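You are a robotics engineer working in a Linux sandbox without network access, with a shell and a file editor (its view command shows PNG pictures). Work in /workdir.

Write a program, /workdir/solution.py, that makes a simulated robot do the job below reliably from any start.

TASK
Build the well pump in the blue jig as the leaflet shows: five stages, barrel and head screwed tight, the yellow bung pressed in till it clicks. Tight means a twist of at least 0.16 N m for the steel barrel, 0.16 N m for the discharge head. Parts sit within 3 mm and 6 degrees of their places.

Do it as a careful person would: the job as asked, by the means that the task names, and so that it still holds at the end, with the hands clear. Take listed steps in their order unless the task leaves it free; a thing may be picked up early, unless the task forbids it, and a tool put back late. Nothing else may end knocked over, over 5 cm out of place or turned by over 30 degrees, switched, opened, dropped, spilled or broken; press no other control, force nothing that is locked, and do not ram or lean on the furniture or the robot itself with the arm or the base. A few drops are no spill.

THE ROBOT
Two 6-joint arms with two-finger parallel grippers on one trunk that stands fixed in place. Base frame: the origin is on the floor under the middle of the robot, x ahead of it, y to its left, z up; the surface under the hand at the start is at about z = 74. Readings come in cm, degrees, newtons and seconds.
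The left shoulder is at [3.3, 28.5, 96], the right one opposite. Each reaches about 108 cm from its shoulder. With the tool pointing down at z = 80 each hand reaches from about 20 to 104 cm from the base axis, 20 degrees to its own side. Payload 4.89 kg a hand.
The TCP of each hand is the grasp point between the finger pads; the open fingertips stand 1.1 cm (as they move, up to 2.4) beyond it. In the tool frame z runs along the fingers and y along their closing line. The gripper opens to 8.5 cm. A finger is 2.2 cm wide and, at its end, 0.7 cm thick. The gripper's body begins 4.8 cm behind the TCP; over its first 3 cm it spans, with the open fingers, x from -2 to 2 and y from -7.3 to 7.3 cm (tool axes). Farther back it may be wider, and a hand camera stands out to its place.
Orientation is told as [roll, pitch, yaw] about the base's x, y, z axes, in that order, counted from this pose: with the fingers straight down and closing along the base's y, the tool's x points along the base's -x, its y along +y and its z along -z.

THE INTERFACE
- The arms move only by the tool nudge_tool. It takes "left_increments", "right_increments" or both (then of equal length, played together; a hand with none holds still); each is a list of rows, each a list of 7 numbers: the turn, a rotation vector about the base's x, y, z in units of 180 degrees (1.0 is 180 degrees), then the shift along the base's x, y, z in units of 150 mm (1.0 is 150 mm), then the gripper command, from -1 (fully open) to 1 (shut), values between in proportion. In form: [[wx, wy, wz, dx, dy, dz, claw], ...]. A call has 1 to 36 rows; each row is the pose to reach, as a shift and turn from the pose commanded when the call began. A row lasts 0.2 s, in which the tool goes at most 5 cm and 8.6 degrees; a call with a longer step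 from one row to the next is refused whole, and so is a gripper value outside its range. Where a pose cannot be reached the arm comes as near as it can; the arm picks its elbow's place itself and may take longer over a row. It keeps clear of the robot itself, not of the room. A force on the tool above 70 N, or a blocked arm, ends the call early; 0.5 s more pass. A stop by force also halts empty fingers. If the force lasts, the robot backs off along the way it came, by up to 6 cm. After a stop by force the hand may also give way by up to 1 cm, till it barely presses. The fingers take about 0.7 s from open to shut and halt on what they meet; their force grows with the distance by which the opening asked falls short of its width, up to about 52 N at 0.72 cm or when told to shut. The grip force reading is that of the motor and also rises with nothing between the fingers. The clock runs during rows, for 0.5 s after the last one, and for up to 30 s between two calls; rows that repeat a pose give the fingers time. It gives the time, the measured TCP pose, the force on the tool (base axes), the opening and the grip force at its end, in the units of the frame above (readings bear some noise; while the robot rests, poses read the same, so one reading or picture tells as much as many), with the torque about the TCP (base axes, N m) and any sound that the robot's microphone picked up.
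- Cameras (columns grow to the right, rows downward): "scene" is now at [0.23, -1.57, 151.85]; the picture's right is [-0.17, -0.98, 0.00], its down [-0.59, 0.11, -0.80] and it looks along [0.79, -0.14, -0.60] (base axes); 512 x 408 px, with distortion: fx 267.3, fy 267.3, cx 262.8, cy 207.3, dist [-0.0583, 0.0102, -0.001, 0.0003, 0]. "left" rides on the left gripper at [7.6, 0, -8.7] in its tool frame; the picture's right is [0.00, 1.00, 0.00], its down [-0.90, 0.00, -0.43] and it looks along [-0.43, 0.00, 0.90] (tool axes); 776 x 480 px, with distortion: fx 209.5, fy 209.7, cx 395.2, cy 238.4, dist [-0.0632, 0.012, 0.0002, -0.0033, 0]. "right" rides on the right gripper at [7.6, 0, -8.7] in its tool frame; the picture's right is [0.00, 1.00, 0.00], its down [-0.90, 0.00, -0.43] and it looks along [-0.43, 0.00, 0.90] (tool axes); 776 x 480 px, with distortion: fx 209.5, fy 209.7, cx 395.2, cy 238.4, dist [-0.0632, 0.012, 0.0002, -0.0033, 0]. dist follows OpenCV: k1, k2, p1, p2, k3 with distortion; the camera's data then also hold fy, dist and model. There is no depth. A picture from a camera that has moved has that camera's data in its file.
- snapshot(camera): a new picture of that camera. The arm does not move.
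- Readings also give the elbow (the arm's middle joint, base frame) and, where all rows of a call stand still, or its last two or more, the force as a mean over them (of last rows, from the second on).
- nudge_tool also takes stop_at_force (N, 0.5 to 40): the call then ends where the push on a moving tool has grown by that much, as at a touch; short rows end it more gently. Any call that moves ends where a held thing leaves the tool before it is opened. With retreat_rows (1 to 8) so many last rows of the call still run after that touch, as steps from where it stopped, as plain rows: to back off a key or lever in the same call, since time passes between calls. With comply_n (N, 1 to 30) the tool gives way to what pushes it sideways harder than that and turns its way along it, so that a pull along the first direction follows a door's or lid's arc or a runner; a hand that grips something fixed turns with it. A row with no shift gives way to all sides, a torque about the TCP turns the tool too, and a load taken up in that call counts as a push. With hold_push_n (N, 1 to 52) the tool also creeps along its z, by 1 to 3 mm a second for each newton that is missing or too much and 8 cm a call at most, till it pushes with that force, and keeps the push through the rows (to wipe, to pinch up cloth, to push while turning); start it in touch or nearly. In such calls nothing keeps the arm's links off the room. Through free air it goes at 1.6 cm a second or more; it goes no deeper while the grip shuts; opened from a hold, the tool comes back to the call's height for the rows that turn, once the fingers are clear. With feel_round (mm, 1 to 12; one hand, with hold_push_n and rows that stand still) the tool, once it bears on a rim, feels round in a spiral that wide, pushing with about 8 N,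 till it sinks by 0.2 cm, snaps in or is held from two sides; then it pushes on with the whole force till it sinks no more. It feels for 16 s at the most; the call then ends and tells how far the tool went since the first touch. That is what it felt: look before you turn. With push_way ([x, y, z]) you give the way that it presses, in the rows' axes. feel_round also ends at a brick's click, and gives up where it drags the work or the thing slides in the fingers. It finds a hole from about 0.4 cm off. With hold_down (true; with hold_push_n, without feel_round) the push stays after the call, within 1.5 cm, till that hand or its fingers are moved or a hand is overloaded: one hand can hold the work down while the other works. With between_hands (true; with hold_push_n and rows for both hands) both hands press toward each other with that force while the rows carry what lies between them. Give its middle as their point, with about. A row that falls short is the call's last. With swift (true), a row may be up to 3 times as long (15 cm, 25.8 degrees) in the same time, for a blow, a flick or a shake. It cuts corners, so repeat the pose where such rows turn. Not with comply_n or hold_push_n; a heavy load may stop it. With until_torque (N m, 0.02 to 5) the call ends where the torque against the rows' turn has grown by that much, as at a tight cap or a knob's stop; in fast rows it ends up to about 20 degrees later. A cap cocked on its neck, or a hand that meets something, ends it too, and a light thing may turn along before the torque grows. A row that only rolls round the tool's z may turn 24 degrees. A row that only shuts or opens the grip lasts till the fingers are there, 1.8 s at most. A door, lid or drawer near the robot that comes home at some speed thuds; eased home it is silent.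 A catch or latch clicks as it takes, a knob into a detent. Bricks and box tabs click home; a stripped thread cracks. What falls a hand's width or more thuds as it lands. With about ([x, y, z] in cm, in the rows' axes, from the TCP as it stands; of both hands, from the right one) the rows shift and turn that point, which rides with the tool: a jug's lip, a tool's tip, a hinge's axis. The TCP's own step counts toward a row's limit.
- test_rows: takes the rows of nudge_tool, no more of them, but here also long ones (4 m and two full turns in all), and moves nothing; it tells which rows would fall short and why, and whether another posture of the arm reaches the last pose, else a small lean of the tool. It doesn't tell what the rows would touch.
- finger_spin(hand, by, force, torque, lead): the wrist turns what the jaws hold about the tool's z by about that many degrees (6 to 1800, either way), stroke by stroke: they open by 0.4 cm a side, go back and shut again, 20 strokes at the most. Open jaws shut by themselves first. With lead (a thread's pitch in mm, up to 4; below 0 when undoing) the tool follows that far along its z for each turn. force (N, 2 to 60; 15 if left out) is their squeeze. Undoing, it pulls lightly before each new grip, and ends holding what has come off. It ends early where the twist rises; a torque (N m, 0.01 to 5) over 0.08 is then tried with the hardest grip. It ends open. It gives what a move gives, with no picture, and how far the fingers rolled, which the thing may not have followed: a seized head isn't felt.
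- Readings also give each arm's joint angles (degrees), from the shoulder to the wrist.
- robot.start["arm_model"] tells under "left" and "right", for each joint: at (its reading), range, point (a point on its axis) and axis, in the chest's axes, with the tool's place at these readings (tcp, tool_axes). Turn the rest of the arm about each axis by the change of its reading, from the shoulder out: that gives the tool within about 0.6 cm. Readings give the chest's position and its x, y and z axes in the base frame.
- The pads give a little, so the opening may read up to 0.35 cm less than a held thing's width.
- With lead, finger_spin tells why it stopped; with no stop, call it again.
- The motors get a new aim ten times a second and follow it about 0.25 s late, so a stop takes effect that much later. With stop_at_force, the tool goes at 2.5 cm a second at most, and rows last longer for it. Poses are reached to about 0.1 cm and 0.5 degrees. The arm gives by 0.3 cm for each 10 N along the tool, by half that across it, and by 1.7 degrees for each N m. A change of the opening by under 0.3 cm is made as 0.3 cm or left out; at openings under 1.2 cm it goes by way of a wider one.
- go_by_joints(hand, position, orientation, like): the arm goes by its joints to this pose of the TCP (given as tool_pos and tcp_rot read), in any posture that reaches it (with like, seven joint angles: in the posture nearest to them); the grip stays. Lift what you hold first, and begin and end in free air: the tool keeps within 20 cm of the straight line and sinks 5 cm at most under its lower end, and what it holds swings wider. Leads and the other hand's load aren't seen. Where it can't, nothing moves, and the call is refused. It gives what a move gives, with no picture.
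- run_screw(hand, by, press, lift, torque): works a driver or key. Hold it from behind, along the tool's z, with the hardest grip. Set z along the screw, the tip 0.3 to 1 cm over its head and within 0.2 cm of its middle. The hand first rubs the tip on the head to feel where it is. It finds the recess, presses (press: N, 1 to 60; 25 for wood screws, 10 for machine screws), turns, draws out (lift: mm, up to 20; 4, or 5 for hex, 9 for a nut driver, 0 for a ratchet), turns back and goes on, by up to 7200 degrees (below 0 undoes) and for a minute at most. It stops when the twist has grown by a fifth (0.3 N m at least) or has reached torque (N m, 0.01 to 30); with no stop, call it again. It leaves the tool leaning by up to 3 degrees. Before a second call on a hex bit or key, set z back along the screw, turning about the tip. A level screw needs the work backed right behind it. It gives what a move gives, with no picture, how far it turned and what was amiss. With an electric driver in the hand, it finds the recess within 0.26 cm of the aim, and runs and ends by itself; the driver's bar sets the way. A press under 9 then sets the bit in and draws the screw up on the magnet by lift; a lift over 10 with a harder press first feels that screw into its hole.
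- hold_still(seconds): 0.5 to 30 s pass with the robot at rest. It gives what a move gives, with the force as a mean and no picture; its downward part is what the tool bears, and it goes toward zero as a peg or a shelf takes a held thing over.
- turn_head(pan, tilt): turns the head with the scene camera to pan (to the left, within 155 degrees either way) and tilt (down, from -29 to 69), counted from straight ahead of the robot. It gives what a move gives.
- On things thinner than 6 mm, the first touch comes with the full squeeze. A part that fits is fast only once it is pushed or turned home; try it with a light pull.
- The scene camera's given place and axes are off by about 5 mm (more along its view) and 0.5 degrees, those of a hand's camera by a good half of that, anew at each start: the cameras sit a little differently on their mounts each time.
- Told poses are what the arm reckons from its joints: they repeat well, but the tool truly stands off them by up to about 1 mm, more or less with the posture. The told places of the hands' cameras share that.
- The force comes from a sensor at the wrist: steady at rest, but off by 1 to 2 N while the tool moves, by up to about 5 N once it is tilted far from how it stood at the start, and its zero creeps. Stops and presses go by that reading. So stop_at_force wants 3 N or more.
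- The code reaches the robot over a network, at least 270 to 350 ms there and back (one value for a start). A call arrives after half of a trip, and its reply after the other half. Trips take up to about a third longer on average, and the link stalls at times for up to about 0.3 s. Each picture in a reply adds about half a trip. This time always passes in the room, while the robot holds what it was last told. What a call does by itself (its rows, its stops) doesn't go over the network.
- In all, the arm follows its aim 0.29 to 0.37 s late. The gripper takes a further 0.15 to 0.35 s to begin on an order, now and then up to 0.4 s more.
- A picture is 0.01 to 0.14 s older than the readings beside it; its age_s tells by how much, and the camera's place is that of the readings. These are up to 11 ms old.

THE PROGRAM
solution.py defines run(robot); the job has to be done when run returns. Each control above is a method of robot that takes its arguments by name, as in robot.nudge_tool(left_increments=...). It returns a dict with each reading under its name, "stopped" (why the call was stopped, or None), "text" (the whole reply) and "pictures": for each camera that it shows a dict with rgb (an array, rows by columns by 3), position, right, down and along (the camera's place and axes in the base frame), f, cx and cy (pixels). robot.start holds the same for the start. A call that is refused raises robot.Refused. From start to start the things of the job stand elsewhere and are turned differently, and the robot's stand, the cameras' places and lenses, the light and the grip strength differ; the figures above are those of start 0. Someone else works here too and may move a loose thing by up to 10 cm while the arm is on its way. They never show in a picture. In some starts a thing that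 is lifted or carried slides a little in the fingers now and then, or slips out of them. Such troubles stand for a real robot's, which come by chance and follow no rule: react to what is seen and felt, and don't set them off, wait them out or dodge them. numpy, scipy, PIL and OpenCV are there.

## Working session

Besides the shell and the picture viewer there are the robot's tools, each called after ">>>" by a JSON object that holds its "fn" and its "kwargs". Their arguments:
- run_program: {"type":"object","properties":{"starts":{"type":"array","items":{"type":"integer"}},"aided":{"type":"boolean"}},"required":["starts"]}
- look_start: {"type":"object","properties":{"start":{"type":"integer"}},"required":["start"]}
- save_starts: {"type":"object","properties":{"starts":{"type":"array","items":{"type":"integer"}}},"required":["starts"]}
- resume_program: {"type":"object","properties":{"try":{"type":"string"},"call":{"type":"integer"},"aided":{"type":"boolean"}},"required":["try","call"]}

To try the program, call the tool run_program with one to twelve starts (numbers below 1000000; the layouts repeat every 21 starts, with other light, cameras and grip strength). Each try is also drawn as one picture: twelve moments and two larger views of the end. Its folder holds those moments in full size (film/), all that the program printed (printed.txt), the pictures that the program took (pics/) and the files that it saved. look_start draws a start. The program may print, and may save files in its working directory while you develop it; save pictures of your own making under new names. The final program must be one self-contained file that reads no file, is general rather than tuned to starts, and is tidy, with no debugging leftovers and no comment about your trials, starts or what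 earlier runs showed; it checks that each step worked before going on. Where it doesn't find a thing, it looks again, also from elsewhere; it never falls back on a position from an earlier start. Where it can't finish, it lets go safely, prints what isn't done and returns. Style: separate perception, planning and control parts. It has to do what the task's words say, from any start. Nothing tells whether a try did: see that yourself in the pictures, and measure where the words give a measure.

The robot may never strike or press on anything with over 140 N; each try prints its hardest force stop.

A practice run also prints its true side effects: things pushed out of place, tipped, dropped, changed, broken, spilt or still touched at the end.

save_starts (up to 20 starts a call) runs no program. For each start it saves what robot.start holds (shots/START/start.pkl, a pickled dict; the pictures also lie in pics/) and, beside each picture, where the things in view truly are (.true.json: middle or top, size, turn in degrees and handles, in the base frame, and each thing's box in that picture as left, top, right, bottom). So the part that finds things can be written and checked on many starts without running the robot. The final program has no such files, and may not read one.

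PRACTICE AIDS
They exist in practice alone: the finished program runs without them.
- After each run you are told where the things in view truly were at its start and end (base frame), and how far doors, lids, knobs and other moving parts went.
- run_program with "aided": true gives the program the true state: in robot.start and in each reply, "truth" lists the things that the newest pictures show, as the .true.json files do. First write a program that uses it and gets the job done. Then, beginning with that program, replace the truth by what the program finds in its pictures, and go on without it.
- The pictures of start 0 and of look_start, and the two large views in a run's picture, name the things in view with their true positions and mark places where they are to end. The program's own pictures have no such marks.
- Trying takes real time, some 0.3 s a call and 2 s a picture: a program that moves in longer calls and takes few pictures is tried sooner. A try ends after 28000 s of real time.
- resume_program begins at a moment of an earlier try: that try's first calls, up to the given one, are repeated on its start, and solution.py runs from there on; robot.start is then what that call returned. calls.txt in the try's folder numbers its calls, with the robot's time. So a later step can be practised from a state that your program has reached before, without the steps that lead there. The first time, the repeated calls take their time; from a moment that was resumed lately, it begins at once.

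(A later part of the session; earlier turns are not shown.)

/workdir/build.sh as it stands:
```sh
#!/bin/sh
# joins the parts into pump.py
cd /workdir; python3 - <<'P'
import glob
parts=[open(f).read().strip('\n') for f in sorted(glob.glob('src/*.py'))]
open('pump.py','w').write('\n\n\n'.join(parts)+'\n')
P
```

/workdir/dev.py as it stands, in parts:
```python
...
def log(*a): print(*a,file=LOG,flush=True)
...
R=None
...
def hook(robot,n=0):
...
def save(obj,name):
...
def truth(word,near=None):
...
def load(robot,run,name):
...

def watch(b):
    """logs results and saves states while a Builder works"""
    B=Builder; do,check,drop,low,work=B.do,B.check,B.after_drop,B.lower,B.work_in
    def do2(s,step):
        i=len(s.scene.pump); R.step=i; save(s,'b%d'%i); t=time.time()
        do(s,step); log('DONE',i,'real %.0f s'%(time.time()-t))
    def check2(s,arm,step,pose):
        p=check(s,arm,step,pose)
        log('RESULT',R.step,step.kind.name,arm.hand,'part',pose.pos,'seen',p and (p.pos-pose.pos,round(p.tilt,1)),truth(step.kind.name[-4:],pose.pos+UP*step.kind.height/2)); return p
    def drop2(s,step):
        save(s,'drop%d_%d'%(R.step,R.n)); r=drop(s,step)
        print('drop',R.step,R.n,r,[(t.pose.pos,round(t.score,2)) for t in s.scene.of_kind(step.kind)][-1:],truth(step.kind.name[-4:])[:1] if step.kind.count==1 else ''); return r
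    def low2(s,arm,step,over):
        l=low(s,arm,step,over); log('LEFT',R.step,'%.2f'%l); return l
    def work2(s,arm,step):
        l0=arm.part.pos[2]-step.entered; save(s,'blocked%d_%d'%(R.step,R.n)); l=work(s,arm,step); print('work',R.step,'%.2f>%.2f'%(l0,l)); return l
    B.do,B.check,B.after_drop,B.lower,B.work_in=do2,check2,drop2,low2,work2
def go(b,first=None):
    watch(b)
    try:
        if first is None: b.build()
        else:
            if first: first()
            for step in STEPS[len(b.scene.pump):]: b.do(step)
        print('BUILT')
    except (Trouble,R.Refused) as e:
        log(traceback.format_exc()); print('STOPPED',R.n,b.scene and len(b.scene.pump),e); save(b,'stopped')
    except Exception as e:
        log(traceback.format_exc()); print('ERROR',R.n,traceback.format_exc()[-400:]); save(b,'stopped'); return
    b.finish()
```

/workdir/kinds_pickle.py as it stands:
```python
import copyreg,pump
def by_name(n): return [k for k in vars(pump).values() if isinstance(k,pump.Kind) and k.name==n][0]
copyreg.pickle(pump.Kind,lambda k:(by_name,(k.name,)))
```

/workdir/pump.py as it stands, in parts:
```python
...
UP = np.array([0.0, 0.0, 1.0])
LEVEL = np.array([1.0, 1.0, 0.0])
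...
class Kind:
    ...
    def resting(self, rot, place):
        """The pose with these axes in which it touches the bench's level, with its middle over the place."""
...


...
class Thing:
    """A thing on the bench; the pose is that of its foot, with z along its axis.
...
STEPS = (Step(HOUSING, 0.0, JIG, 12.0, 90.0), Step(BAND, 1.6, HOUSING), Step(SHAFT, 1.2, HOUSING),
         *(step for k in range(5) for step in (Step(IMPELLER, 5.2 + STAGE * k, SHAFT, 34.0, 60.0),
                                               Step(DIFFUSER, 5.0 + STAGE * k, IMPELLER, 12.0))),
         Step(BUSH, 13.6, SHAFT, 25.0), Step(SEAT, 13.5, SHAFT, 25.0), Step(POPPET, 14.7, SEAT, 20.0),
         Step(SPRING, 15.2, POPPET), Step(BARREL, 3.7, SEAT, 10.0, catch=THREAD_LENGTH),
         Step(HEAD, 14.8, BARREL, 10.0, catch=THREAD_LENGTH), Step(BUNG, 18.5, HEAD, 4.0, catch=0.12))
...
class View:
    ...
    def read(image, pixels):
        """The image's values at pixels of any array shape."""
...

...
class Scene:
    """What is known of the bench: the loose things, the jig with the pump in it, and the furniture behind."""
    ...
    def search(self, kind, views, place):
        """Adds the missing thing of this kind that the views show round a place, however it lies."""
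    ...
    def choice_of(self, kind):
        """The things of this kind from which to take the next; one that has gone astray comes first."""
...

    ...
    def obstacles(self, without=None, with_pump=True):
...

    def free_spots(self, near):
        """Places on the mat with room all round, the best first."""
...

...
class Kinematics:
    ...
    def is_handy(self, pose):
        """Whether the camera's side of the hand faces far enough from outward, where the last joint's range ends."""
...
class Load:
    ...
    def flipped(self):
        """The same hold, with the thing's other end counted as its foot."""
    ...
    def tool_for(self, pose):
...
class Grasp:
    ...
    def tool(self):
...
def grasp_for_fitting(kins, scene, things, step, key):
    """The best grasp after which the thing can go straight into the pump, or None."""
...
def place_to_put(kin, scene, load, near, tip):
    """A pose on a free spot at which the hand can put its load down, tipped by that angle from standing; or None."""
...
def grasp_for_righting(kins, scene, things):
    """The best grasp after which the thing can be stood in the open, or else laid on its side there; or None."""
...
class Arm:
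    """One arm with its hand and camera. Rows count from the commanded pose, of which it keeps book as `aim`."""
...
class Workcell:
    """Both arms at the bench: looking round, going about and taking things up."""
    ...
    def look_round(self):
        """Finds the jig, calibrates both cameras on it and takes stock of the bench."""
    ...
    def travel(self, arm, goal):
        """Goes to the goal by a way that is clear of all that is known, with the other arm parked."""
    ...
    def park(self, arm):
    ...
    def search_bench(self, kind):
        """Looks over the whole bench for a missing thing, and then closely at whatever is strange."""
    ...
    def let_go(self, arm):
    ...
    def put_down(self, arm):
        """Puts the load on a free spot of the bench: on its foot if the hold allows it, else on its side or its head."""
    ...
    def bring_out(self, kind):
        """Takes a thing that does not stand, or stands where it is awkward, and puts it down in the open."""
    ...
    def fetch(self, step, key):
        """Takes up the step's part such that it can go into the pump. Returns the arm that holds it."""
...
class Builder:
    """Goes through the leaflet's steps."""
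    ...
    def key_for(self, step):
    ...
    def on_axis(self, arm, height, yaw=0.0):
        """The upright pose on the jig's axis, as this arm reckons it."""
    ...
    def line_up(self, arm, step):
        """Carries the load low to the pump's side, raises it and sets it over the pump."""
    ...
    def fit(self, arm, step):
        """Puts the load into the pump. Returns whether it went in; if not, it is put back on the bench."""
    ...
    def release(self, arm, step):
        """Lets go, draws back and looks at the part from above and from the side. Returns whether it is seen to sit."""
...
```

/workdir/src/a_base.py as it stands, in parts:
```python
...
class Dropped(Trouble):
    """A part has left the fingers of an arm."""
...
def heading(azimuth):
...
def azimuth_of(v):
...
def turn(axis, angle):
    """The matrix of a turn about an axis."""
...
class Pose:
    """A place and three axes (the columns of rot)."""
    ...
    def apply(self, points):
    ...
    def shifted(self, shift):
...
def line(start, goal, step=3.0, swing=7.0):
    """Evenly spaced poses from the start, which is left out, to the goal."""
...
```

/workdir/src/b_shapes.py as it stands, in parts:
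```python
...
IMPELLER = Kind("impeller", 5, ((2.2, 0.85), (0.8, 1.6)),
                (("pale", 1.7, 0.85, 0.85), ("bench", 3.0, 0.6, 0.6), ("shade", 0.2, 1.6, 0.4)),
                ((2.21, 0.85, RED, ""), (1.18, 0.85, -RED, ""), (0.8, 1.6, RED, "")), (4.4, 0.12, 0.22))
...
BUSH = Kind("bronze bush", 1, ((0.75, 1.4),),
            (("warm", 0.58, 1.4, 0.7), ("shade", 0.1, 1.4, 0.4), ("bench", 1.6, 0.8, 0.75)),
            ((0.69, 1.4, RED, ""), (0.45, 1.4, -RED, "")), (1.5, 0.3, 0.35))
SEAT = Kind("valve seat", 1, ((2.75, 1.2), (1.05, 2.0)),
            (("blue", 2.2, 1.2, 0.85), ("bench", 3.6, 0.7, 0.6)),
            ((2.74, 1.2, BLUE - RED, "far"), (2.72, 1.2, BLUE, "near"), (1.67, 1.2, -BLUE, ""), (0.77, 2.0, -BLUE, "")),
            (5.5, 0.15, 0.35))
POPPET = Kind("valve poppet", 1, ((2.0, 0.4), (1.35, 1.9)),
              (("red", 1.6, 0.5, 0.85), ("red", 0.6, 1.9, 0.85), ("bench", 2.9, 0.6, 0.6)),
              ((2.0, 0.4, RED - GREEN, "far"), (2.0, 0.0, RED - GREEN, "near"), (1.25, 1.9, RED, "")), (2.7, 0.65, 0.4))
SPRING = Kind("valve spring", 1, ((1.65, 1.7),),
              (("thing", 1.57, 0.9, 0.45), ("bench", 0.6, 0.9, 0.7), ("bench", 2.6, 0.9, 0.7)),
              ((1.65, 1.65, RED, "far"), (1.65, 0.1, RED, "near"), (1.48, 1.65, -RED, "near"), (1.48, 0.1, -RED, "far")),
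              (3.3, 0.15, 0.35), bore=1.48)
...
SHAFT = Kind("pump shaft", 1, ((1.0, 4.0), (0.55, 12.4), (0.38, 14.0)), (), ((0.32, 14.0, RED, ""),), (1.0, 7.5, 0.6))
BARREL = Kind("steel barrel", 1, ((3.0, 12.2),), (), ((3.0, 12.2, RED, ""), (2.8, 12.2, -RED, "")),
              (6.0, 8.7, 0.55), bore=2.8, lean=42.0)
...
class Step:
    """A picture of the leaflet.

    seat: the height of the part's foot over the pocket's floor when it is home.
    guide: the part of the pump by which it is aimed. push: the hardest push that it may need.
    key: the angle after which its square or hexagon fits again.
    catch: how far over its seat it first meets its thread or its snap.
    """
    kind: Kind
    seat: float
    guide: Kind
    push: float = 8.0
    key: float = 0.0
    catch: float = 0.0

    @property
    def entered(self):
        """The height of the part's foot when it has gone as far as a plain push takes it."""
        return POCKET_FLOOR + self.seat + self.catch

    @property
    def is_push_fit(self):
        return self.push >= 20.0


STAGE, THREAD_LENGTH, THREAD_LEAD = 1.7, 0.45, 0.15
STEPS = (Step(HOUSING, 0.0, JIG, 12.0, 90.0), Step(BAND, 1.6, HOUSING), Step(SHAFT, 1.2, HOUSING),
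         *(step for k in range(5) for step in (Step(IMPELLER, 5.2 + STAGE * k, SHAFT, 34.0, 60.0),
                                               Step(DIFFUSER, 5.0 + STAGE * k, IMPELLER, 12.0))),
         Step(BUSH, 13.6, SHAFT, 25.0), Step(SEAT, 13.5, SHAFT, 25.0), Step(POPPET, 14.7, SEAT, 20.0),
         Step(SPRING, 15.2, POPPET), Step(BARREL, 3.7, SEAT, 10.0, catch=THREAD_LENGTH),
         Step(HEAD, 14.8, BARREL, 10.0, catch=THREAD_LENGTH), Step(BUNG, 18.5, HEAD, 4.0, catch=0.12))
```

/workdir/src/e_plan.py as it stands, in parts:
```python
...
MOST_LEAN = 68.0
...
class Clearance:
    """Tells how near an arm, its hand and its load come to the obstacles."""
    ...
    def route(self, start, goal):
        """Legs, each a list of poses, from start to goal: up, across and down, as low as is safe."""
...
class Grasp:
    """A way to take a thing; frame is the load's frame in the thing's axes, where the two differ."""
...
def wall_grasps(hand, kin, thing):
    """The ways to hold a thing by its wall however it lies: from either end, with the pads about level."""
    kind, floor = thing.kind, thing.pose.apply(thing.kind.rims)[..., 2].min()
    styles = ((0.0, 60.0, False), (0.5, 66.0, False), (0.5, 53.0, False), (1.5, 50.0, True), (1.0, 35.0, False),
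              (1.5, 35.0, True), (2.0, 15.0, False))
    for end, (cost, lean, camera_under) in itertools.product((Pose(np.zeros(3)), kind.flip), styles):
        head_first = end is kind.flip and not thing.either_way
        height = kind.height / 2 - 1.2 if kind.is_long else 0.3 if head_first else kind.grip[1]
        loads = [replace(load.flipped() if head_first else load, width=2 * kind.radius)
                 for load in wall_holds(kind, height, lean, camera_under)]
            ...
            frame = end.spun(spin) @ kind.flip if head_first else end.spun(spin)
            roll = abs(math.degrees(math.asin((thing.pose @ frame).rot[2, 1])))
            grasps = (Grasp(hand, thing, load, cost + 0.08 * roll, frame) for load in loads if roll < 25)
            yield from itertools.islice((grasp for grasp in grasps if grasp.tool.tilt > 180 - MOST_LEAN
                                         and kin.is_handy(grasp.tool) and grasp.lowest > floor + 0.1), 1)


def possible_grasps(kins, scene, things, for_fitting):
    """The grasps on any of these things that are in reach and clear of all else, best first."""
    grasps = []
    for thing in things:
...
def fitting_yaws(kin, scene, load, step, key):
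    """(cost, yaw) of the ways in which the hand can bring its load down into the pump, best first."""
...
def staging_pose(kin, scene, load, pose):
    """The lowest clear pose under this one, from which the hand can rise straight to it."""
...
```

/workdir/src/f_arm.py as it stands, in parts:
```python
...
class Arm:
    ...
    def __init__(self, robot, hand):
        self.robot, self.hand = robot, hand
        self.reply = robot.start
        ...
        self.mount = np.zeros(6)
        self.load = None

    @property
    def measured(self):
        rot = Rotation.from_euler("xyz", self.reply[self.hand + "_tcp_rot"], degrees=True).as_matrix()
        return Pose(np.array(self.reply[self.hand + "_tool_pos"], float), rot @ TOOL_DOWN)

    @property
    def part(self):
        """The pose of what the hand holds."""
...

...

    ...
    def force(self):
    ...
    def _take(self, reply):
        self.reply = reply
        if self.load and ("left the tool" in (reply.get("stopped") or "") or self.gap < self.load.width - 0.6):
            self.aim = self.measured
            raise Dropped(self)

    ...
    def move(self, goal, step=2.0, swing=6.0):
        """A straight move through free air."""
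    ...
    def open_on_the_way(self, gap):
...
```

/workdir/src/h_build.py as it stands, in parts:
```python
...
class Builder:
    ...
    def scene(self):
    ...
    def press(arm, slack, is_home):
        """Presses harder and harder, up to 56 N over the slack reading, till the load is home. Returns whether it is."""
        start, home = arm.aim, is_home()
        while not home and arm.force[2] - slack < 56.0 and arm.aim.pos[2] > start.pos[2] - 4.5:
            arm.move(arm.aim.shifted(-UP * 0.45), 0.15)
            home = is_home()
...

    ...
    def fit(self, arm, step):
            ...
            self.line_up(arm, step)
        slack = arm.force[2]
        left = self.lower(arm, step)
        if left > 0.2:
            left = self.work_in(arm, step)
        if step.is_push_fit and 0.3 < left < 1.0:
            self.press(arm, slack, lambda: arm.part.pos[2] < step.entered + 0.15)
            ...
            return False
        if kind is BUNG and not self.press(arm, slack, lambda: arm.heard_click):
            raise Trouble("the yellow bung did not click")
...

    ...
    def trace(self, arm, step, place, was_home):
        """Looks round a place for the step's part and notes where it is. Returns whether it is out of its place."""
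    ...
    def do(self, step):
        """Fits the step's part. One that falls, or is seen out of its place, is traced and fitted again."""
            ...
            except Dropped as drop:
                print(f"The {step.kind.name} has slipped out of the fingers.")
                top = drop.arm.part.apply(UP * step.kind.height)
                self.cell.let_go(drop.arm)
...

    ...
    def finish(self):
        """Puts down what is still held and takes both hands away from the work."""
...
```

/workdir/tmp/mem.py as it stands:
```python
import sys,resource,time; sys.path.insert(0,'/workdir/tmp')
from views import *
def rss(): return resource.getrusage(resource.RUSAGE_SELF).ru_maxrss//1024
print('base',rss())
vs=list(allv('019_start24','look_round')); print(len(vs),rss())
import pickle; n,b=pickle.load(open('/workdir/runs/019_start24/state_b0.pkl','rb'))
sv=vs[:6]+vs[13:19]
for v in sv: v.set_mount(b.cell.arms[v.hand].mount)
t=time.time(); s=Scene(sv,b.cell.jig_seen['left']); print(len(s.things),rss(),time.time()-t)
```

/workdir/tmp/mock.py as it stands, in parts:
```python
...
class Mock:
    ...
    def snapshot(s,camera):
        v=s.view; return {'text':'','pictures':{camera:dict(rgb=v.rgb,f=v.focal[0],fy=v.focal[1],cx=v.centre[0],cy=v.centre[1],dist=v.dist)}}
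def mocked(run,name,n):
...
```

```bash
cd /workdir; grep -n "click_in" runs/019_start24/log.txt | cut -c1-170; for s in 24 1 4 7; do awk '/STATE b15/,/STATE b16/' runs/019_start$s/log.txt | grep -E "lower|push|LEFT" | cut -c1-150; done; awk '/STATE b17/,/STATE b18/' runs/019_start1/log.txt | grep -E "lower|push|LEFT" | cut -c1-170
```

```text
819:963 t2099 r fit/click_in/move n4 part [85.98 -0.05 93.58] az 68 off [0.   0.01 0.44] F [ 0.4 -1.2  7.5] T [0.01 0.11 0.09] gap 1.94 47.5 
820:964 t2101 r fit/click_in/move n4 part [86.01 -0.05 93.57] az 67 off [0.03 0.01 0.88] F [ 0.5 -1.2 15.5] T [0.1  0.13 0.11] gap 1.94 47.9 
821:965 t2103 r fit/click_in/move n4 part [86.02 -0.05 93.56] az 67 off [0.03 0.   1.31] F [ 0.3 -1.2 21.5] T [0.19 0.09 0.11] gap 1.94 47.3 
823:966 t2105 r fit/click_in/move n4 part [86.04 -0.05 93.47] az 67 off [ 0.04 -0.02  1.67] F [-0.1 -1.3 28.5] T [0.22 0.18 0.14] gap 1.94 47.9 
824:967 t2107 r fit/click_in/move n4 part [86.02 -0.08 93.48] az 68 off [0.06 0.   0.02] F [ 1.3 -1.4  1.1] T [ 0.1  -0.05  0.14] gap 1.94 47.8 
691 t1390 l fit/low2/lower/feel n15 part [86.18  0.04 89.67] az -67 off [0.01 0.03 0.37] F [0.6 1.7 1.3] T [-0.16  0.11 -0.03] gap 2.81 48.2 STOP row 
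692 t1394 l low2/lower/push/feel n14 part [86.17  0.02 89.67] az -67 off [-0.03  0.02  1.59] F [0.9 1.4 0.7] T [-0.21  0.12 -0.03] gap 2.81 47.9 STOP 
LEFT 15 -0.03
687 t1421 l fit/low2/lower/feel n15 part [86.06  4.99 89.69] az -65 off [ 0.04 -0.04  0.39] F [ 2.6 -0.9  0.6] T [ 0.12  0.3  -0.06] gap 2.79 60.7 STO
688 t1425 l low2/lower/push/feel n14 part [86.08  5.   89.68] az -65 off [-0.01  0.04  1.58] F [ 2.4 -0.6  2.2] T [ 0.05  0.32 -0.08] gap 2.79 60.8 ST
LEFT 15 -0.02
690 t1451 l fit/low2/lower/feel n14 part [86.17  4.93 89.66] az -66 off [-0.02 -0.02  0.36] F [ 1.1 -1.6  1. ] T [ 0.25  0.17 -0.05] gap 2.8 53.0 STOP
691 t1455 l low2/lower/push/feel n14 part [86.18  4.94 89.66] az -65 off [-0.01  0.03  1.59] F [ 1.  -1.2  2.8] T [ 0.18  0.19 -0.04] gap 2.8 52.7 STO
LEFT 15 -0.04
724 t1500 l fit/low2/lower/feel n15 part [86.09  0.03 89.69] az -68 off [-0.01 -0.03  0.39] F [0.2 0.5 0.6] T [-0.13  0.01  0.  ] gap 2.76 54.8 STOP r
725 t1503 l low2/lower/push/feel n14 part [86.11  0.04 89.69] az -67 off [0.   0.02 1.59] F [0.3 0.7 0.9] T [-0.12  0.03 -0.02] gap 2.76 54.2 STOP row
LEFT 15 -0.01
785 t1615 r fit/low2/lower/feel n15 part [85.87  5.12 90.63] az 70 off [ 0.01 -0.02 -0.07] F [ 1.  -0.5 -2.6] T [0.1  0.1  0.15] gap 6.05 58.9 
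786 t1623 r fit/low2/lower/feel n35 part [85.97  5.09 80.31] az 70 off [ 0.01  0.03 -0.01] F [ 1.5 -0.8 -2.4] T [0.14 0.16 0.2 ] gap 6.05 59.5 
787 t1627 r fit/low2/lower/feel n14 part [85.97  5.03 78.62] az 70 off [ 0.   -0.02 -0.04] F [ 0.7 -0.3 -2.6] T [0.12 0.09 0.14] gap 6.05 59.3 
788 t1629 r low2/lower/push/feel n8 part [85.97  5.04 78.62] az 70 off [ 0.01 -0.01  0.91] F [ 1.5 -0.4  0.1] T [0.11 0.13 0.16] gap 6.05 59.4 STOP row 7 (
LEFT 17 -0.53
```

```bash
cd /workdir; python3 - <<'P'
def fsub(f,a,b):
    s=open(f).read(); assert s.count(a)==1,(f,a,s.count(a)); open(f,'w').write(s.replace(a,b))
f='src/b_shapes.py'
fsub(f,'''
    @property
    def is_push_fit(self):
        return self.push >= 20.0
''','')
fsub(f,'''    catch: how far over its seat it first meets its thread or its snap.
''','''    catch: how far over its seat it first meets its thread or its snap.
    tight_below: the height of its foot below which a push fit has it, so that it must not be pulled.
''')
fsub(f,'''    catch: float = 0.0

''','''    catch: float = 0.0
    tight_below: float = 0.0

''')
fsub(f,'''Step(IMPELLER, 5.2 + STAGE * k, SHAFT, 34.0, 60.0),''','''Step(IMPELLER, 5.2 + STAGE * k, SHAFT, 34.0, 60.0, tight_below=13.1),''')
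fsub(f,'''         Step(BUSH, 13.6, SHAFT, 25.0), Step(SEAT, 13.5, SHAFT, 25.0), Step(POPPET, 14.7, SEAT, 20.0),
         Step(SPRING, 15.2, POPPET), Step(BARREL''','''         Step(BUSH, 13.6, SHAFT, 25.0, tight_below=14.6), Step(SEAT, 13.5, SHAFT, 25.0, tight_below=14.5),
         Step(POPPET, 14.7, SEAT, 12.0), Step(SPRING, 15.2, POPPET), Step(BARREL''')
f='src/h_build.py'
fsub(f,'''        slack = arm.force[2]
        left = self.lower''','''        slack, clicks = arm.force[2], arm.clicks
        left = self.lower''')
fsub(f,"if step.is_push_fit and 0.3 < left < 1.0:","if left > 0.3 and step.seat + left < step.tight_below:")
fsub(f,"lambda: arm.heard_click","lambda: arm.clicks > clicks")
fsub(f,'''        start, home = arm.aim, is_home()
        while not home and arm.force[2] - slack < 56.0 and arm.aim.pos[2] > start.pos[2] - 4.5:
''','''        start, home = arm.aim, is_home()
        while not home and arm.force[2] - slack < 56.0 and arm.aim.pos[2] > arm.measured.pos[2] - 4.5:
''')
fsub(f,'''                print(f"The {step.kind.name} has slipped out of the fingers.")
''','''                print(f"Looking for a part: {drop}.")
''')
f='src/f_arm.py'
fsub(f,'''    @property
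    def heard_click(self):
        return any(row.startswith("heard") and ("snap" in row or "click" in row) for row in self.reply["text"].split("\\n"))

''','')
fsub(f,'''        self.reply = reply
''','''        self.reply = reply
        self.clicks += any(row.startswith("heard") and ("snap" in row or "click" in row) for row in reply["text"].split("\\n"))
''')
fsub(f,'''        self.load = None

''','''        self.load = None
        self.clicks = 0

''')
P
grep -h "heard" runs/01[89]*/log.txt | sed 's/.*heard/heard/' | cut -c1-80 | sort | uniq -c; sed -n '/def press/,/return home/p' src/h_build.py
```

```text
      2 heard: snap
    def press(arm, slack, is_home):
        """Presses harder and harder, up to 56 N over the slack reading, till the load is home. Returns whether it is."""
        start, home = arm.aim, is_home()
        while not home and arm.force[2] - slack < 56.0 and arm.aim.pos[2] > arm.measured.pos[2] - 4.5:
            arm.move(arm.aim.shifted(-UP * 0.45), 0.15)
            home = is_home()
        arm.move(Pose(start.pos * LEVEL + UP * arm.measured.pos[2], start.rot), 0.5)
        return home
```

```bash
cd /workdir; python3 - <<'P'
def fsub(f,a,b):
    s=open(f).read(); assert s.count(a)==1,(f,a,s.count(a)); open(f,'w').write(s.replace(a,b))
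fsub('src/h_build.py','''        start, home = arm.aim, is_home()
        while not home and arm.force[2] - slack < 56.0 and arm.aim.pos[2] > arm.measured.pos[2] - 4.5:
            arm.move(arm.aim.shifted(-UP * 0.45), 0.15)
            home = is_home()
        arm.move(Pose(start.pos * LEVEL + UP * arm.measured.pos[2], start.rot), 0.5)
        return home
''','''        for _ in range(25):
            if is_home() or arm.force[2] - slack > 56.0:
                break
            arm.move(arm.aim.shifted(-UP * 0.45), 0.15)
        arm.move(arm.aim.shifted(UP * (arm.measured.pos[2] - arm.aim.pos[2])), 0.5)
        return is_home()
''')
s=open('dev.py').read(); i=s.index('def watch(b)')
s=s[:i]+'''def watch(b):
    """logs results and saves states while a Builder works"""
    B=Builder; do,rel,trace,low,work,put,search=B.do,B.release,B.trace,B.lower,B.work_in,Workcell.put_down,Scene.search
    def do2(s,step):
        i=len(s.scene.pump); R.step=i; save(s,'b%d'%i); t=time.time()
        do(s,step); log('DONE',i,'real %.0f s'%(time.time()-t))
    def rel2(s,arm,step):
        pose=arm.part; ok=rel(s,arm,step)
        log('RESULT',R.step,step.kind.name,arm.hand,'part',pose.pos,ok,truth(step.kind.name[-4:],pose.pos+UP*step.kind.height/2))
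        if not ok: print('unseen',R.step,R.n)
        return ok
    def trace2(s,arm,step,place,home):
        save(s,'trace%d_%d'%(R.step,R.n)); before=list(s.scene.things); r=trace(s,arm,step,place,home)
        new=[t for t in s.scene.things if t not in before]
        log('TRACE',R.step,R.n,r,[(t.kind.name,t.middle,round(t.pose.tilt),round(azimuth_of(t.pose.axis)),round(t.score,2),t.tumbled) for t in new],truth(step.kind.name[-4:],new[0].middle if new else place)); return r
    def search2(s,kind,views,place):
        pickle.dump((s,kind,place,R.n,len(views),R.truth),open('search_%d.pkl'%R.n,'wb')); before=list(s.things); t0=time.process_time(); search(s,kind,views,place)
        new=[t for t in s.things if t not in before]
        log('SEARCH',R.n,kind.name,'%.0fs'%(time.process_time()-t0),[(t.kind.name,t.middle,round(t.pose.tilt),round(azimuth_of(t.pose.axis)),round(t.score,2),t.tumbled) for t in new],truth(kind.name[-4:],new[0].middle if new else place))
    def low2(s,arm,step):
        l=low(s,arm,step); log('LEFT',R.step,'%.2f'%l); return l
    def work2(s,arm,step):
        l0=arm.part.pos[2]-step.entered; save(s,'blocked%d_%d'%(R.step,R.n)); l=work(s,arm,step); print('work',R.step,'%.2f>%.2f'%(l0,l)); return l
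    def put2(s,arm):
        k=arm.load.kind; lean=arm.load.lean; put(s,arm); log('PUT',k.name,'lean %.0f'%lean,[(t.middle,round(t.pose.tilt)) for t in s.scene.things[-1:]])
    held=pump.measure_held
    def held2(kind,view,pose):
        p=held(kind,view,pose)
        if p is None: log('HELD none')
        elif abs((p.pos-pose.pos)@pose.axis)>0.02: log('HELD slid',kind.name,p.pos-pose.pos,round(p.tilt,1),truth(kind.name[-4:],pose.pos))
        return p
    pump.measure_held=held2
    B.do,B.release,B.trace,B.lower,B.work_in,Workcell.put_down,Scene.search=do2,rel2,trace2,low2,work2,put2,search2
def start_number():
    import re; m=re.search(r'start(\\d+)',os.getcwd()); return int(m.group(1)) if m else None
def let_slip(a,poses,share,play=None):
    """opens the fingers part of the way through a move, to practise the recovery"""
    play=play or Arm.play; k=int(len(poses)*share); load,a.load=a.load,None
    if k: play(a,poses[:k])
    a.open_on_the_way(load.width+0.7); play(a,(poses[k:]+[poses[-1]]*3)[:3]); a.claw=1.0; play(a,[a.aim]); a.load=load
    log('INJECTED',load.kind.name,a.part.pos,'tilt %.0f'%a.part.tilt); raise Dropped(a)
def go(b,first=None,last=20):
    watch(b)
    try:
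        if first is None: b.cell.look_round()
        elif first: first()
        for step in STEPS[len(b.scene.pump):last]: b.do(step)
        print('BUILT')
    except (Trouble,R.Refused) as e:
        log(traceback.format_exc()); print('STOPPED',R.n,b.scene and len(b.scene.pump),e); save(b,'stopped')
    except Exception as e:
        log(traceback.format_exc()); print('ERROR',R.n,traceback.format_exc()[-400:]); save(b,'stopped'); return
    b.finish()
'''
open('dev.py','w').write(s)
P
./build.sh; sed -i 's/cv2.imdecode(d\[.rgb.\],1).astype(np.float32)/cv2.imdecode(d["rgb"],1)/' tmp/views.py; cat runs/019_start24/printed.txt | head; ls runs/019_start24 | head -20; cat tmp/crop2.py
```

```text
steel barrel: tightened with 0.79 N m after 3.00 turns
discharge head: tightened with 0.50 N m after 3.00 turns
BUILT
calls.txt
film
film.png
log.txt
pics
printed.txt
solution.py
state_b0.pkl
state_b1.pkl
state_b10.pkl
state_b11.pkl
state_b12.pkl
state_b13.pkl
state_b14.pkl
state_b15.pkl
state_b16.pkl
state_b17.pkl
state_b18.pkl
state_b19.pkl
state_b2.pkl
import sys; sys.path.insert(0,'/workdir')
from pump import *
def zoom(v,P,half,n=300):
    """pinhole crop of a View aimed at P; returns BGR image and a projector"""
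    p=v.camera.pos; P=np.asarray(P,float); a=unit(P-p); D=np.linalg.norm(P-p)
    r=v.camera.rot[:,0]; r=unit(r-a*(r@a)); d=np.cross(a,r)
    u,w=np.meshgrid(np.linspace(half,-half,n),np.linspace(half,-half,n))
    im=cv2.remap(v.rgb,*[v.project(P+u[...,None]*r+w[...,None]*d)[...,i].astype(np.float32) for i in (0,1)],cv2.INTER_CUBIC)
    def pr(Q):
        q=Q-p; s=D/(q@a); return np.stack([half-(q@r)*s,half-(q@d)*s],-1)*(n-1)/(2*half)
    return np.clip(im,0,255).astype(np.uint8)[:,:,::-1].copy(),pr
def dots(im,pr,Q,c=(255,0,255)):
    for q in pr(Q): cv2.circle(im,(int(round(q[0]*16)),int(round(q[1]*16))),12,c,-1,cv2.LINE_AA,4)
def sheet(ims,cols,f='/workdir/tmp/a.png'):
    ims=list(ims); ims+= [ims[0]*0]*(-len(ims)%cols)
    cv2.imwrite(f,np.vstack([np.hstack(ims[i:i+cols]) for i in range(0,len(ims),cols)]))
```

```bash
cd /workdir; python3 tmp/mem.py; cat > tmp/t40.py <<'P'
import sys,time; sys.path.insert(0,'/workdir/tmp')
from views import *
n,b=pickle.load(open('/workdir/runs/019_start24/state_b0.pkl','rb')); sc=b.scene; kins=b.cell.kins
def show(g):
    if g is None: return None
    return '%s lean %.0f worldlean %.0f under %d cost %.1f low %.2f'%(g.hand,g.load.lean,180-g.tool.tilt,g.tool.rot[2,0]<0,g.cost,g.lowest-74)
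bar=sc.choice_of(BARREL)[0]; bar.either_way=True
t=time.time(); g=grasp_for_righting(kins,sc,[bar]); print('barrel',show(g),time.time()-t)
sc.things.remove(bar)
p=place_to_put(kins[g.hand],sc,g.load,bar.middle,0); print(p.pos,p.tilt)
up=Thing(BARREL,p); sc.things.append(up); g=grasp_for_fitting(kins,sc,[up],STEPS[17],0); print(show(g)); sc.things.remove(up)
l=g.load.flipped(); print(l.lean,[ (None if q is None else (q.pos,round(q.tilt),round(180-l.tool_for(q).tilt))) for q in [place_to_put(kins[g.hand],sc,l,sc.jig.pose.pos,tip) for tip in (0,90,180)]])
q=place_to_put(kins[g.hand],sc,l,sc.jig.pose.pos,90); print(q.rot)
ly=Thing(BARREL,q); sc.things.append(ly); print(show(grasp_for_righting(kins,sc,[ly]))); sc.things.remove(ly)
spot=sc.free_spots(np.array([80,15,74.]))[0]; print(spot)
for kind in (HOUSING,BAND,SHAFT,IMPELLER,DIFFUSER,BUSH,SEAT,POPPET,SPRING,BARREL,HEAD,BUNG):
    for tilt in (0,15,90,160,180):
        th=Thing(kind,kind.resting(turn(UP,70)@turn([0,1,0],tilt),spot),1,kind in REVERSIBLE,True); sc.things.append(th); t=time.time()
        g=grasp_for_righting(kins,sc,[th]); sc.things.remove(th)
        print(kind.name[-8:],tilt,show(g),'%.1fs'%(time.time()-t))
P
python3 tmp/t40.py
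```

```text
base 79
26 149
21 268 19.74636173248291
barrel right lean 60 worldlean 32 under 1 cost 0.2 low 0.70 0.13984298706054688
[ 94. -50.  74.] 0.0
right lean 42 worldlean 42 under 0 cost -1.2 low 8.70
138.0 [None, (array([ 91.158, -23.989,  77.   ]), 90, 48), (array([ 90. , -18. ,  86.2]), 180, 42)]
[[-0.    -0.982 -0.19 ]
 [ 0.    -0.19   0.982]
 [-1.     0.     0.   ]]
right lean 66 worldlean 24 under 1 cost 0.5 low 1.45
[82. 44. 74.]
 housing 0 left lean 60 worldlean 60 under 0 cost -1.7 low 2.20 0.8s
 housing 15 left lean 60 worldlean 45 under 0 cost -1.7 low 3.02 0.7s
 housing 90 left lean 60 worldlean 30 under 1 cost -1.7 low 2.35 0.4s
 housing 160 left lean 120 worldlean 40 under 0 cost -1.7 low 0.91 0.7s
 housing 180 left lean 120 worldlean 60 under 0 cost -1.7 low 0.30 0.9s
ner band 0 left lean 60 worldlean 60 under 0 cost -1.6 low 0.25 0.7s
ner band 15 left lean 60 worldlean 45 under 0 cost -1.7 low 0.90 0.7s
ner band 90 left lean 60 worldlean 30 under 1 cost -1.7 low 1.45 0.4s
ner band 160 left lean 60 worldlean 40 under 0 cost -1.7 low 1.11 0.6s
ner band 180 left lean 60 worldlean 60 under 0 cost -1.6 low 0.25 0.6s
mp shaft 0 left lean 60 worldlean 60 under 0 cost -1.7 low 5.80 1.0s
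mp shaft 15 left lean 60 worldlean 45 under 0 cost -1.7 low 5.74 0.8s
mp shaft 90 left lean 60 worldlean 30 under 1 cost -1.6 low 0.45 0.1s
mp shaft 160 left lean 120 worldlean 40 under 0 cost -1.7 low 5.43 0.9s
mp shaft 180 left lean 120 worldlean 60 under 0 cost -1.7 low 5.80 1.0s
impeller 0 left lean 60 worldlean 60 under 0 cost -1.6 low 0.12 0.6s
impeller 15 left lean 60 worldlean 45 under 0 cost -1.6 low 0.57 0.6s
impeller 90 left lean 60 worldlean 30 under 1 cost -1.7 low 0.65 0.4s
impeller 160 left lean 120 worldlean 40 under 0 cost -1.6 low 0.40 0.4s
impeller 180 left lean 120 worldlean 60 under 0 cost -1.6 low 0.30 0.6s
diffuser 0 left lean 60 worldlean 60 under 0 cost -1.6 low 0.20 0.6s
diffuser 15 left lean 60 worldlean 45 under 0 cost -1.7 low 0.79 0.6s
diffuser 90 left lean 60 worldlean 30 under 1 cost -1.7 low 1.20 0.4s
diffuser 160 left lean 120 worldlean 40 under 0 cost -1.7 low 0.97 0.6s
diffuser 180 left lean 120 worldlean 60 under 0 cost -1.6 low 0.30 0.6s
nze bush 0 left lean 60 worldlean 60 under 0 cost -1.6 low 0.30 0.6s
nze bush 15 left lean 60 worldlean 45 under 0 cost -1.6 low 0.37 0.5s
nze bush 90 left lean 60 worldlean 30 under 1 cost -1.6 low 0.20 0.1s
nze bush 160 left lean 60 worldlean 40 under 0 cost -1.6 low 0.38 0.4s
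nze bush 180 left lean 60 worldlean 60 under 0 cost -1.6 low 0.30 0.6s
lve seat 0 left lean 60 worldlean 60 under 0 cost -1.6 low 0.15 0.7s
lve seat 15 left lean 60 worldlean 45 under 0 cost -1.7 low 0.74 0.6s
lve seat 90 left lean 60 worldlean 30 under 1 cost -1.7 low 1.20 0.5s
lve seat 160 left lean 120 worldlean 40 under 0 cost -1.6 low 0.49 0.5s
lve seat 180 left lean 120 worldlean 60 under 0 cost -1.6 low 0.30 0.7s
e poppet 0 left lean 60 worldlean 60 under 0 cost -1.6 low 0.65 0.6s
e poppet 15 left lean 60 worldlean 45 under 0 cost -1.6 low 1.03 0.7s
e poppet 90 left lean 60 worldlean 30 under 1 cost -1.7 low 0.45 0.4s
e poppet 160 left lean 120 worldlean 40 under 0 cost -1.6 low 0.59 0.6s
e poppet 180 left lean 120 worldlean 60 under 0 cost -1.6 low 0.30 0.7s
e spring 0 left lean 60 worldlean 60 under 0 cost -1.6 low 0.15 0.6s
e spring 15 left lean 60 worldlean 45 under 0 cost -1.6 low 0.46 0.5s
e spring 90 left lean 60 worldlean 30 under 1 cost -1.7 low 0.65 0.2s
e spring 160 left lean 60 worldlean 40 under 0 cost -1.6 low 0.55 0.5s
e spring 180 left lean 60 worldlean 60 under 0 cost -1.6 low 0.15 0.6s
l barrel 0 left lean 60 worldlean 60 under 0 cost -1.7 low 4.90 0.5s
l barrel 15 left lean 60 worldlean 45 under 0 cost -1.7 low 5.39 0.5s
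l barrel 90 left lean 60 worldlean 30 under 1 cost -1.7 low 1.45 0.3s
l barrel 160 left lean 60 worldlean 40 under 0 cost -1.7 low 5.48 0.5s
l barrel 180 left lean 60 worldlean 60 under 0 cost -1.7 low 4.90 0.6s
rge head 0 left lean 60 worldlean 60 under 0 cost -1.7 low 2.75 0.7s
rge head 15 left lean 60 worldlean 45 under 0 cost -1.7 low 3.25 0.8s
rge head 90 left lean 60 worldlean 30 under 1 cost -1.7 low 1.45 0.4s
rge head 160 left lean 120 worldlean 40 under 0 cost -1.7 low 0.93 0.8s
rge head 180 left lean 120 worldlean 60 under 0 cost -1.7 low 0.30 0.8s
low bung 0 left lean 60 worldlean 60 under 0 cost -1.6 low 0.90 0.7s
low bung 15 left lean 60 worldlean 45 under 0 cost -1.6 low 1.11 0.6s
low bung 90 left lean 60 worldlean 30 under 1 cost -1.7 low 0.30 0.4s
low bung 160 left lean 120 worldlean 40 under 0 cost -1.6 low 0.47 0.6s
low bung 180 left lean 120 worldlean 60 under 0 cost -1.6 low 0.30 0.7s
```

```bash
cd /workdir; python3 - <<'P'
def fsub(f,a,b):
    s=open(f).read(); assert s.count(a)==1,(f,a,s.count(a)); open(f,'w').write(s.replace(a,b))
fsub('src/e_plan.py','''            roll = abs(math.degrees(math.asin((thing.pose @ frame).rot[2, 1])))
            grasps = (Grasp(hand, thing, load, cost + 0.08 * roll, frame) for load in loads if roll < 25)
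            yield from itertools.islice((grasp for grasp in grasps if grasp.tool.tilt > 180 - MOST_LEAN
                                         and kin.is_handy(grasp.tool) and grasp.lowest > floor + 0.1), 1)
''','''            roll = abs(math.degrees(math.asin((thing.pose @ frame).rot[2, 1])))
            for load in loads if roll < 25 else ():
                grasp = Grasp(hand, thing, load, cost + 0.08 * roll, frame)
                slant = 180 - grasp.tool.tilt
                if slant < MOST_LEAN and kin.is_handy(grasp.tool) and grasp.lowest > floor + 0.1:
                    grasp.cost += 0.06 * max(slant - 40, 0)
                    yield grasp
                    break
''')
P
./build.sh; cat > solution.py <<'P'
import sys; sys.path.insert(0,'/workdir')
from dev import *
import dev
def run(robot):
    seed=int(robot.start['pictures']['scene']['rgb'].astype(int).sum()); rng=np.random.default_rng(seed)
    b=Builder(hook(robot)); R=dev.R; R.step=0; watch(b); cell=b.cell; t0=time.time()
    cell.look_round(); save(b,'b0'); sc=b.scene
    order=[17]+list(rng.permutation([0,1,2,2,3,4,13,14,15,16,17,18,19,3,4]))
    for n,i in enumerate(order):
        if time.time()-t0>3000: break
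        step=STEPS[i]; kind=step.kind; R.step=i; key=b.key_for(step); note=''
        try:
            arm=cell.fetch(step,key)
            yaw=fitting_yaws(arm.kin,sc,arm.load,step,key)[0][1]
            top=max([76]+[75+s.seat+s.kind.height for s in STEPS[:i]])+1; back=-heading(yaw+arm.load.way)
            over=b.on_axis(arm,top,yaw); beside=arm.load.tool_for(over.shifted(back*10))
            if n==0:
                if seed%2: cell.put_down(arm); continue
                cell.travel(arm,arm.load.tool_for(over)); t1=truth('barrel'); arm.load=arm.load.flipped(); cell.put_down(arm)
                arm=cell.fetch(step,key); print('flip',t1[0][2],truth('barrel')[0][2]); cell.put_down(arm); continue
            mode=rng.choice(['low','rise','high','half'])
            try:
                stage=staging_pose(arm.kin,sc,arm.load,beside)
                if mode=='low':
                    legs=Clearance(arm.kin,sc.obstacles(),arm.gap,arm.load).route(arm.aim,stage); [cell.park(o) for o in cell.arms.values() if o is not arm]
                    poses=sum(legs,[]); let_slip(arm,poses,rng.uniform(.2,.8))
                cell.travel(arm,stage)
                if mode=='rise': let_slip(arm,line(arm.aim,beside),rng.uniform(.3,.9))
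                cell.travel(arm,beside)
                half=arm.load.tool_for(over.shifted(back*(kind.radius+3.1)))
                let_slip(arm,line(arm.aim,half,2.0),0.1 if mode=='high' else 0.9)
            except Dropped as d:
                place=arm.part.apply(UP*kind.height); cell.let_go(arm); found=b.trace(arm,step,place,False)
                new=sc.things[-1] if found else None; tr=truth(kind.name[-4:],new.middle if new else place)
                note='%s %s found %s'%(kind.name[-8:],mode,new and ('T' if new.tumbled else 'S')+' tilt %.0f'%new.pose.tilt)
                if tr: note+=' true %.0f err %.2f'%(tr[0][2],np.linalg.norm(tr[0][0]-new.middle) if new else -1)
                if not found: print(note); continue
            for _ in range(4):
                if sc.choice_of(kind) and all(t.standing for t in sc.choice_of(kind)): break
                cell.bring_out(kind); note+=' >%s'%[round(t[2]) for t in truth(kind.name[-4:],sc.things[-1].middle)]
            print(note)
        except (Trouble,R.Refused) as e:
            log(traceback.format_exc()); print(note,'TROUBLE',i,R.n,e); save(b,'tr%d'%R.n); b.finish()
        except Exception as e:
            log(traceback.format_exc()); print(note,'ERROR',i,R.n,traceback.format_exc()[-200:]); save(b,'tr%d'%R.n); b.finish()
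    b.finish()
P
cat > tmp/t41.py <<'P'
import sys; sys.path.insert(0,'/workdir/tmp')
from mock import *
def fix(b):
    for a in b.cell.arms.values():
        a.clicks=0
        if a.load: a.load.width=a.load.kind.grip_width
b,m=mocked('018_start0','head_down',1129); fix(b); arm=b.cell.arms['right']; dev.watch(b); m.limit=1072; m.r['text']=''
b.lower=lambda *a: 0.0
print(b.fit(arm,STEPS[18]),m.calls,m.rows,m.tot); print(b.release(arm,STEPS[18])); print(b.trace(arm,STEPS[18],np.array([86,0,94.]),True))
b.finish()
b,m=mocked('018_start0','head_down',1129); fix(b); arm=b.cell.arms['right']; m.r['text']=''
b.lower=lambda *a: -0.5
print(b.fit(arm,STEPS[18]))
b,m=mocked('018_start0','bung_over',1129); fix(b); m.width=2; m.r['text']=''; arm=[a for a in b.cell.arms.values() if a.load][0]
b.line_up(arm,STEPS[19])
try: b.fit(arm,STEPS[19])
except Trouble as e: print(e)
b.finish()
try: b.cell.search_bench(SPRING)
except Trouble as e: print(e)
P
python3 tmp/t41.py
```

```text
The discharge head is tightened with 0.56 N m after 3.00 turns.
True 58 414 1078.599999999999
unseen 0 65
FalseTraceback (most recent call last):
  File "/workdir/tmp/t41.py", line 9, in <module>
    print(b.fit(arm,STEPS[18]),m.calls,m.rows,m.tot); print(b.release(arm,STEPS[18])); print(b.trace(arm,STEPS[18],np.array([86,0,94.]),True))
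                                                                                             ~~~~~~~^^^^^^^^^^^^^^^^^^^^^^^^^^^^^^^^^^^^^^^^^
  File "/workdir/dev.py", line 64, in trace2
    save(s,'trace%d_%d'%(R.step,R.n)); before=list(s.scene.things); r=trace(s,arm,step,place,home)
    ~~~~^^^^^^^^^^^^^^^^^^^^^^^^^^^^^
  File "/workdir/dev.py", line 41, in save
    pickle.dump((R.n,obj),open('state_%s.pkl'%name,'wb')); log('STATE',name,R.n)
    ~~~~~~~~~~~^^^^^^^^^^^^^^^^^^^^^^^^^^^^^^^^^^^^^^^^^^
_pickle.PicklingError: Can't pickle <function <lambda> at 0x7f1633c7c180>: attribute lookup <lambda> on __main__ failed
```

```bash
cd /workdir; sed -i 's/print(b.release(arm,STEPS\[18\]));/del b.lower; print(b.release(arm,STEPS[18]));/' tmp/t41.py; python3 tmp/t41.py
```

```text
The discharge head is tightened with 0.56 N m after 3.00 turns.
True 58 414 1078.599999999999
unseen 0 65
False
True
The discharge head does not meet its thread.
False
the yellow bung did not click
```

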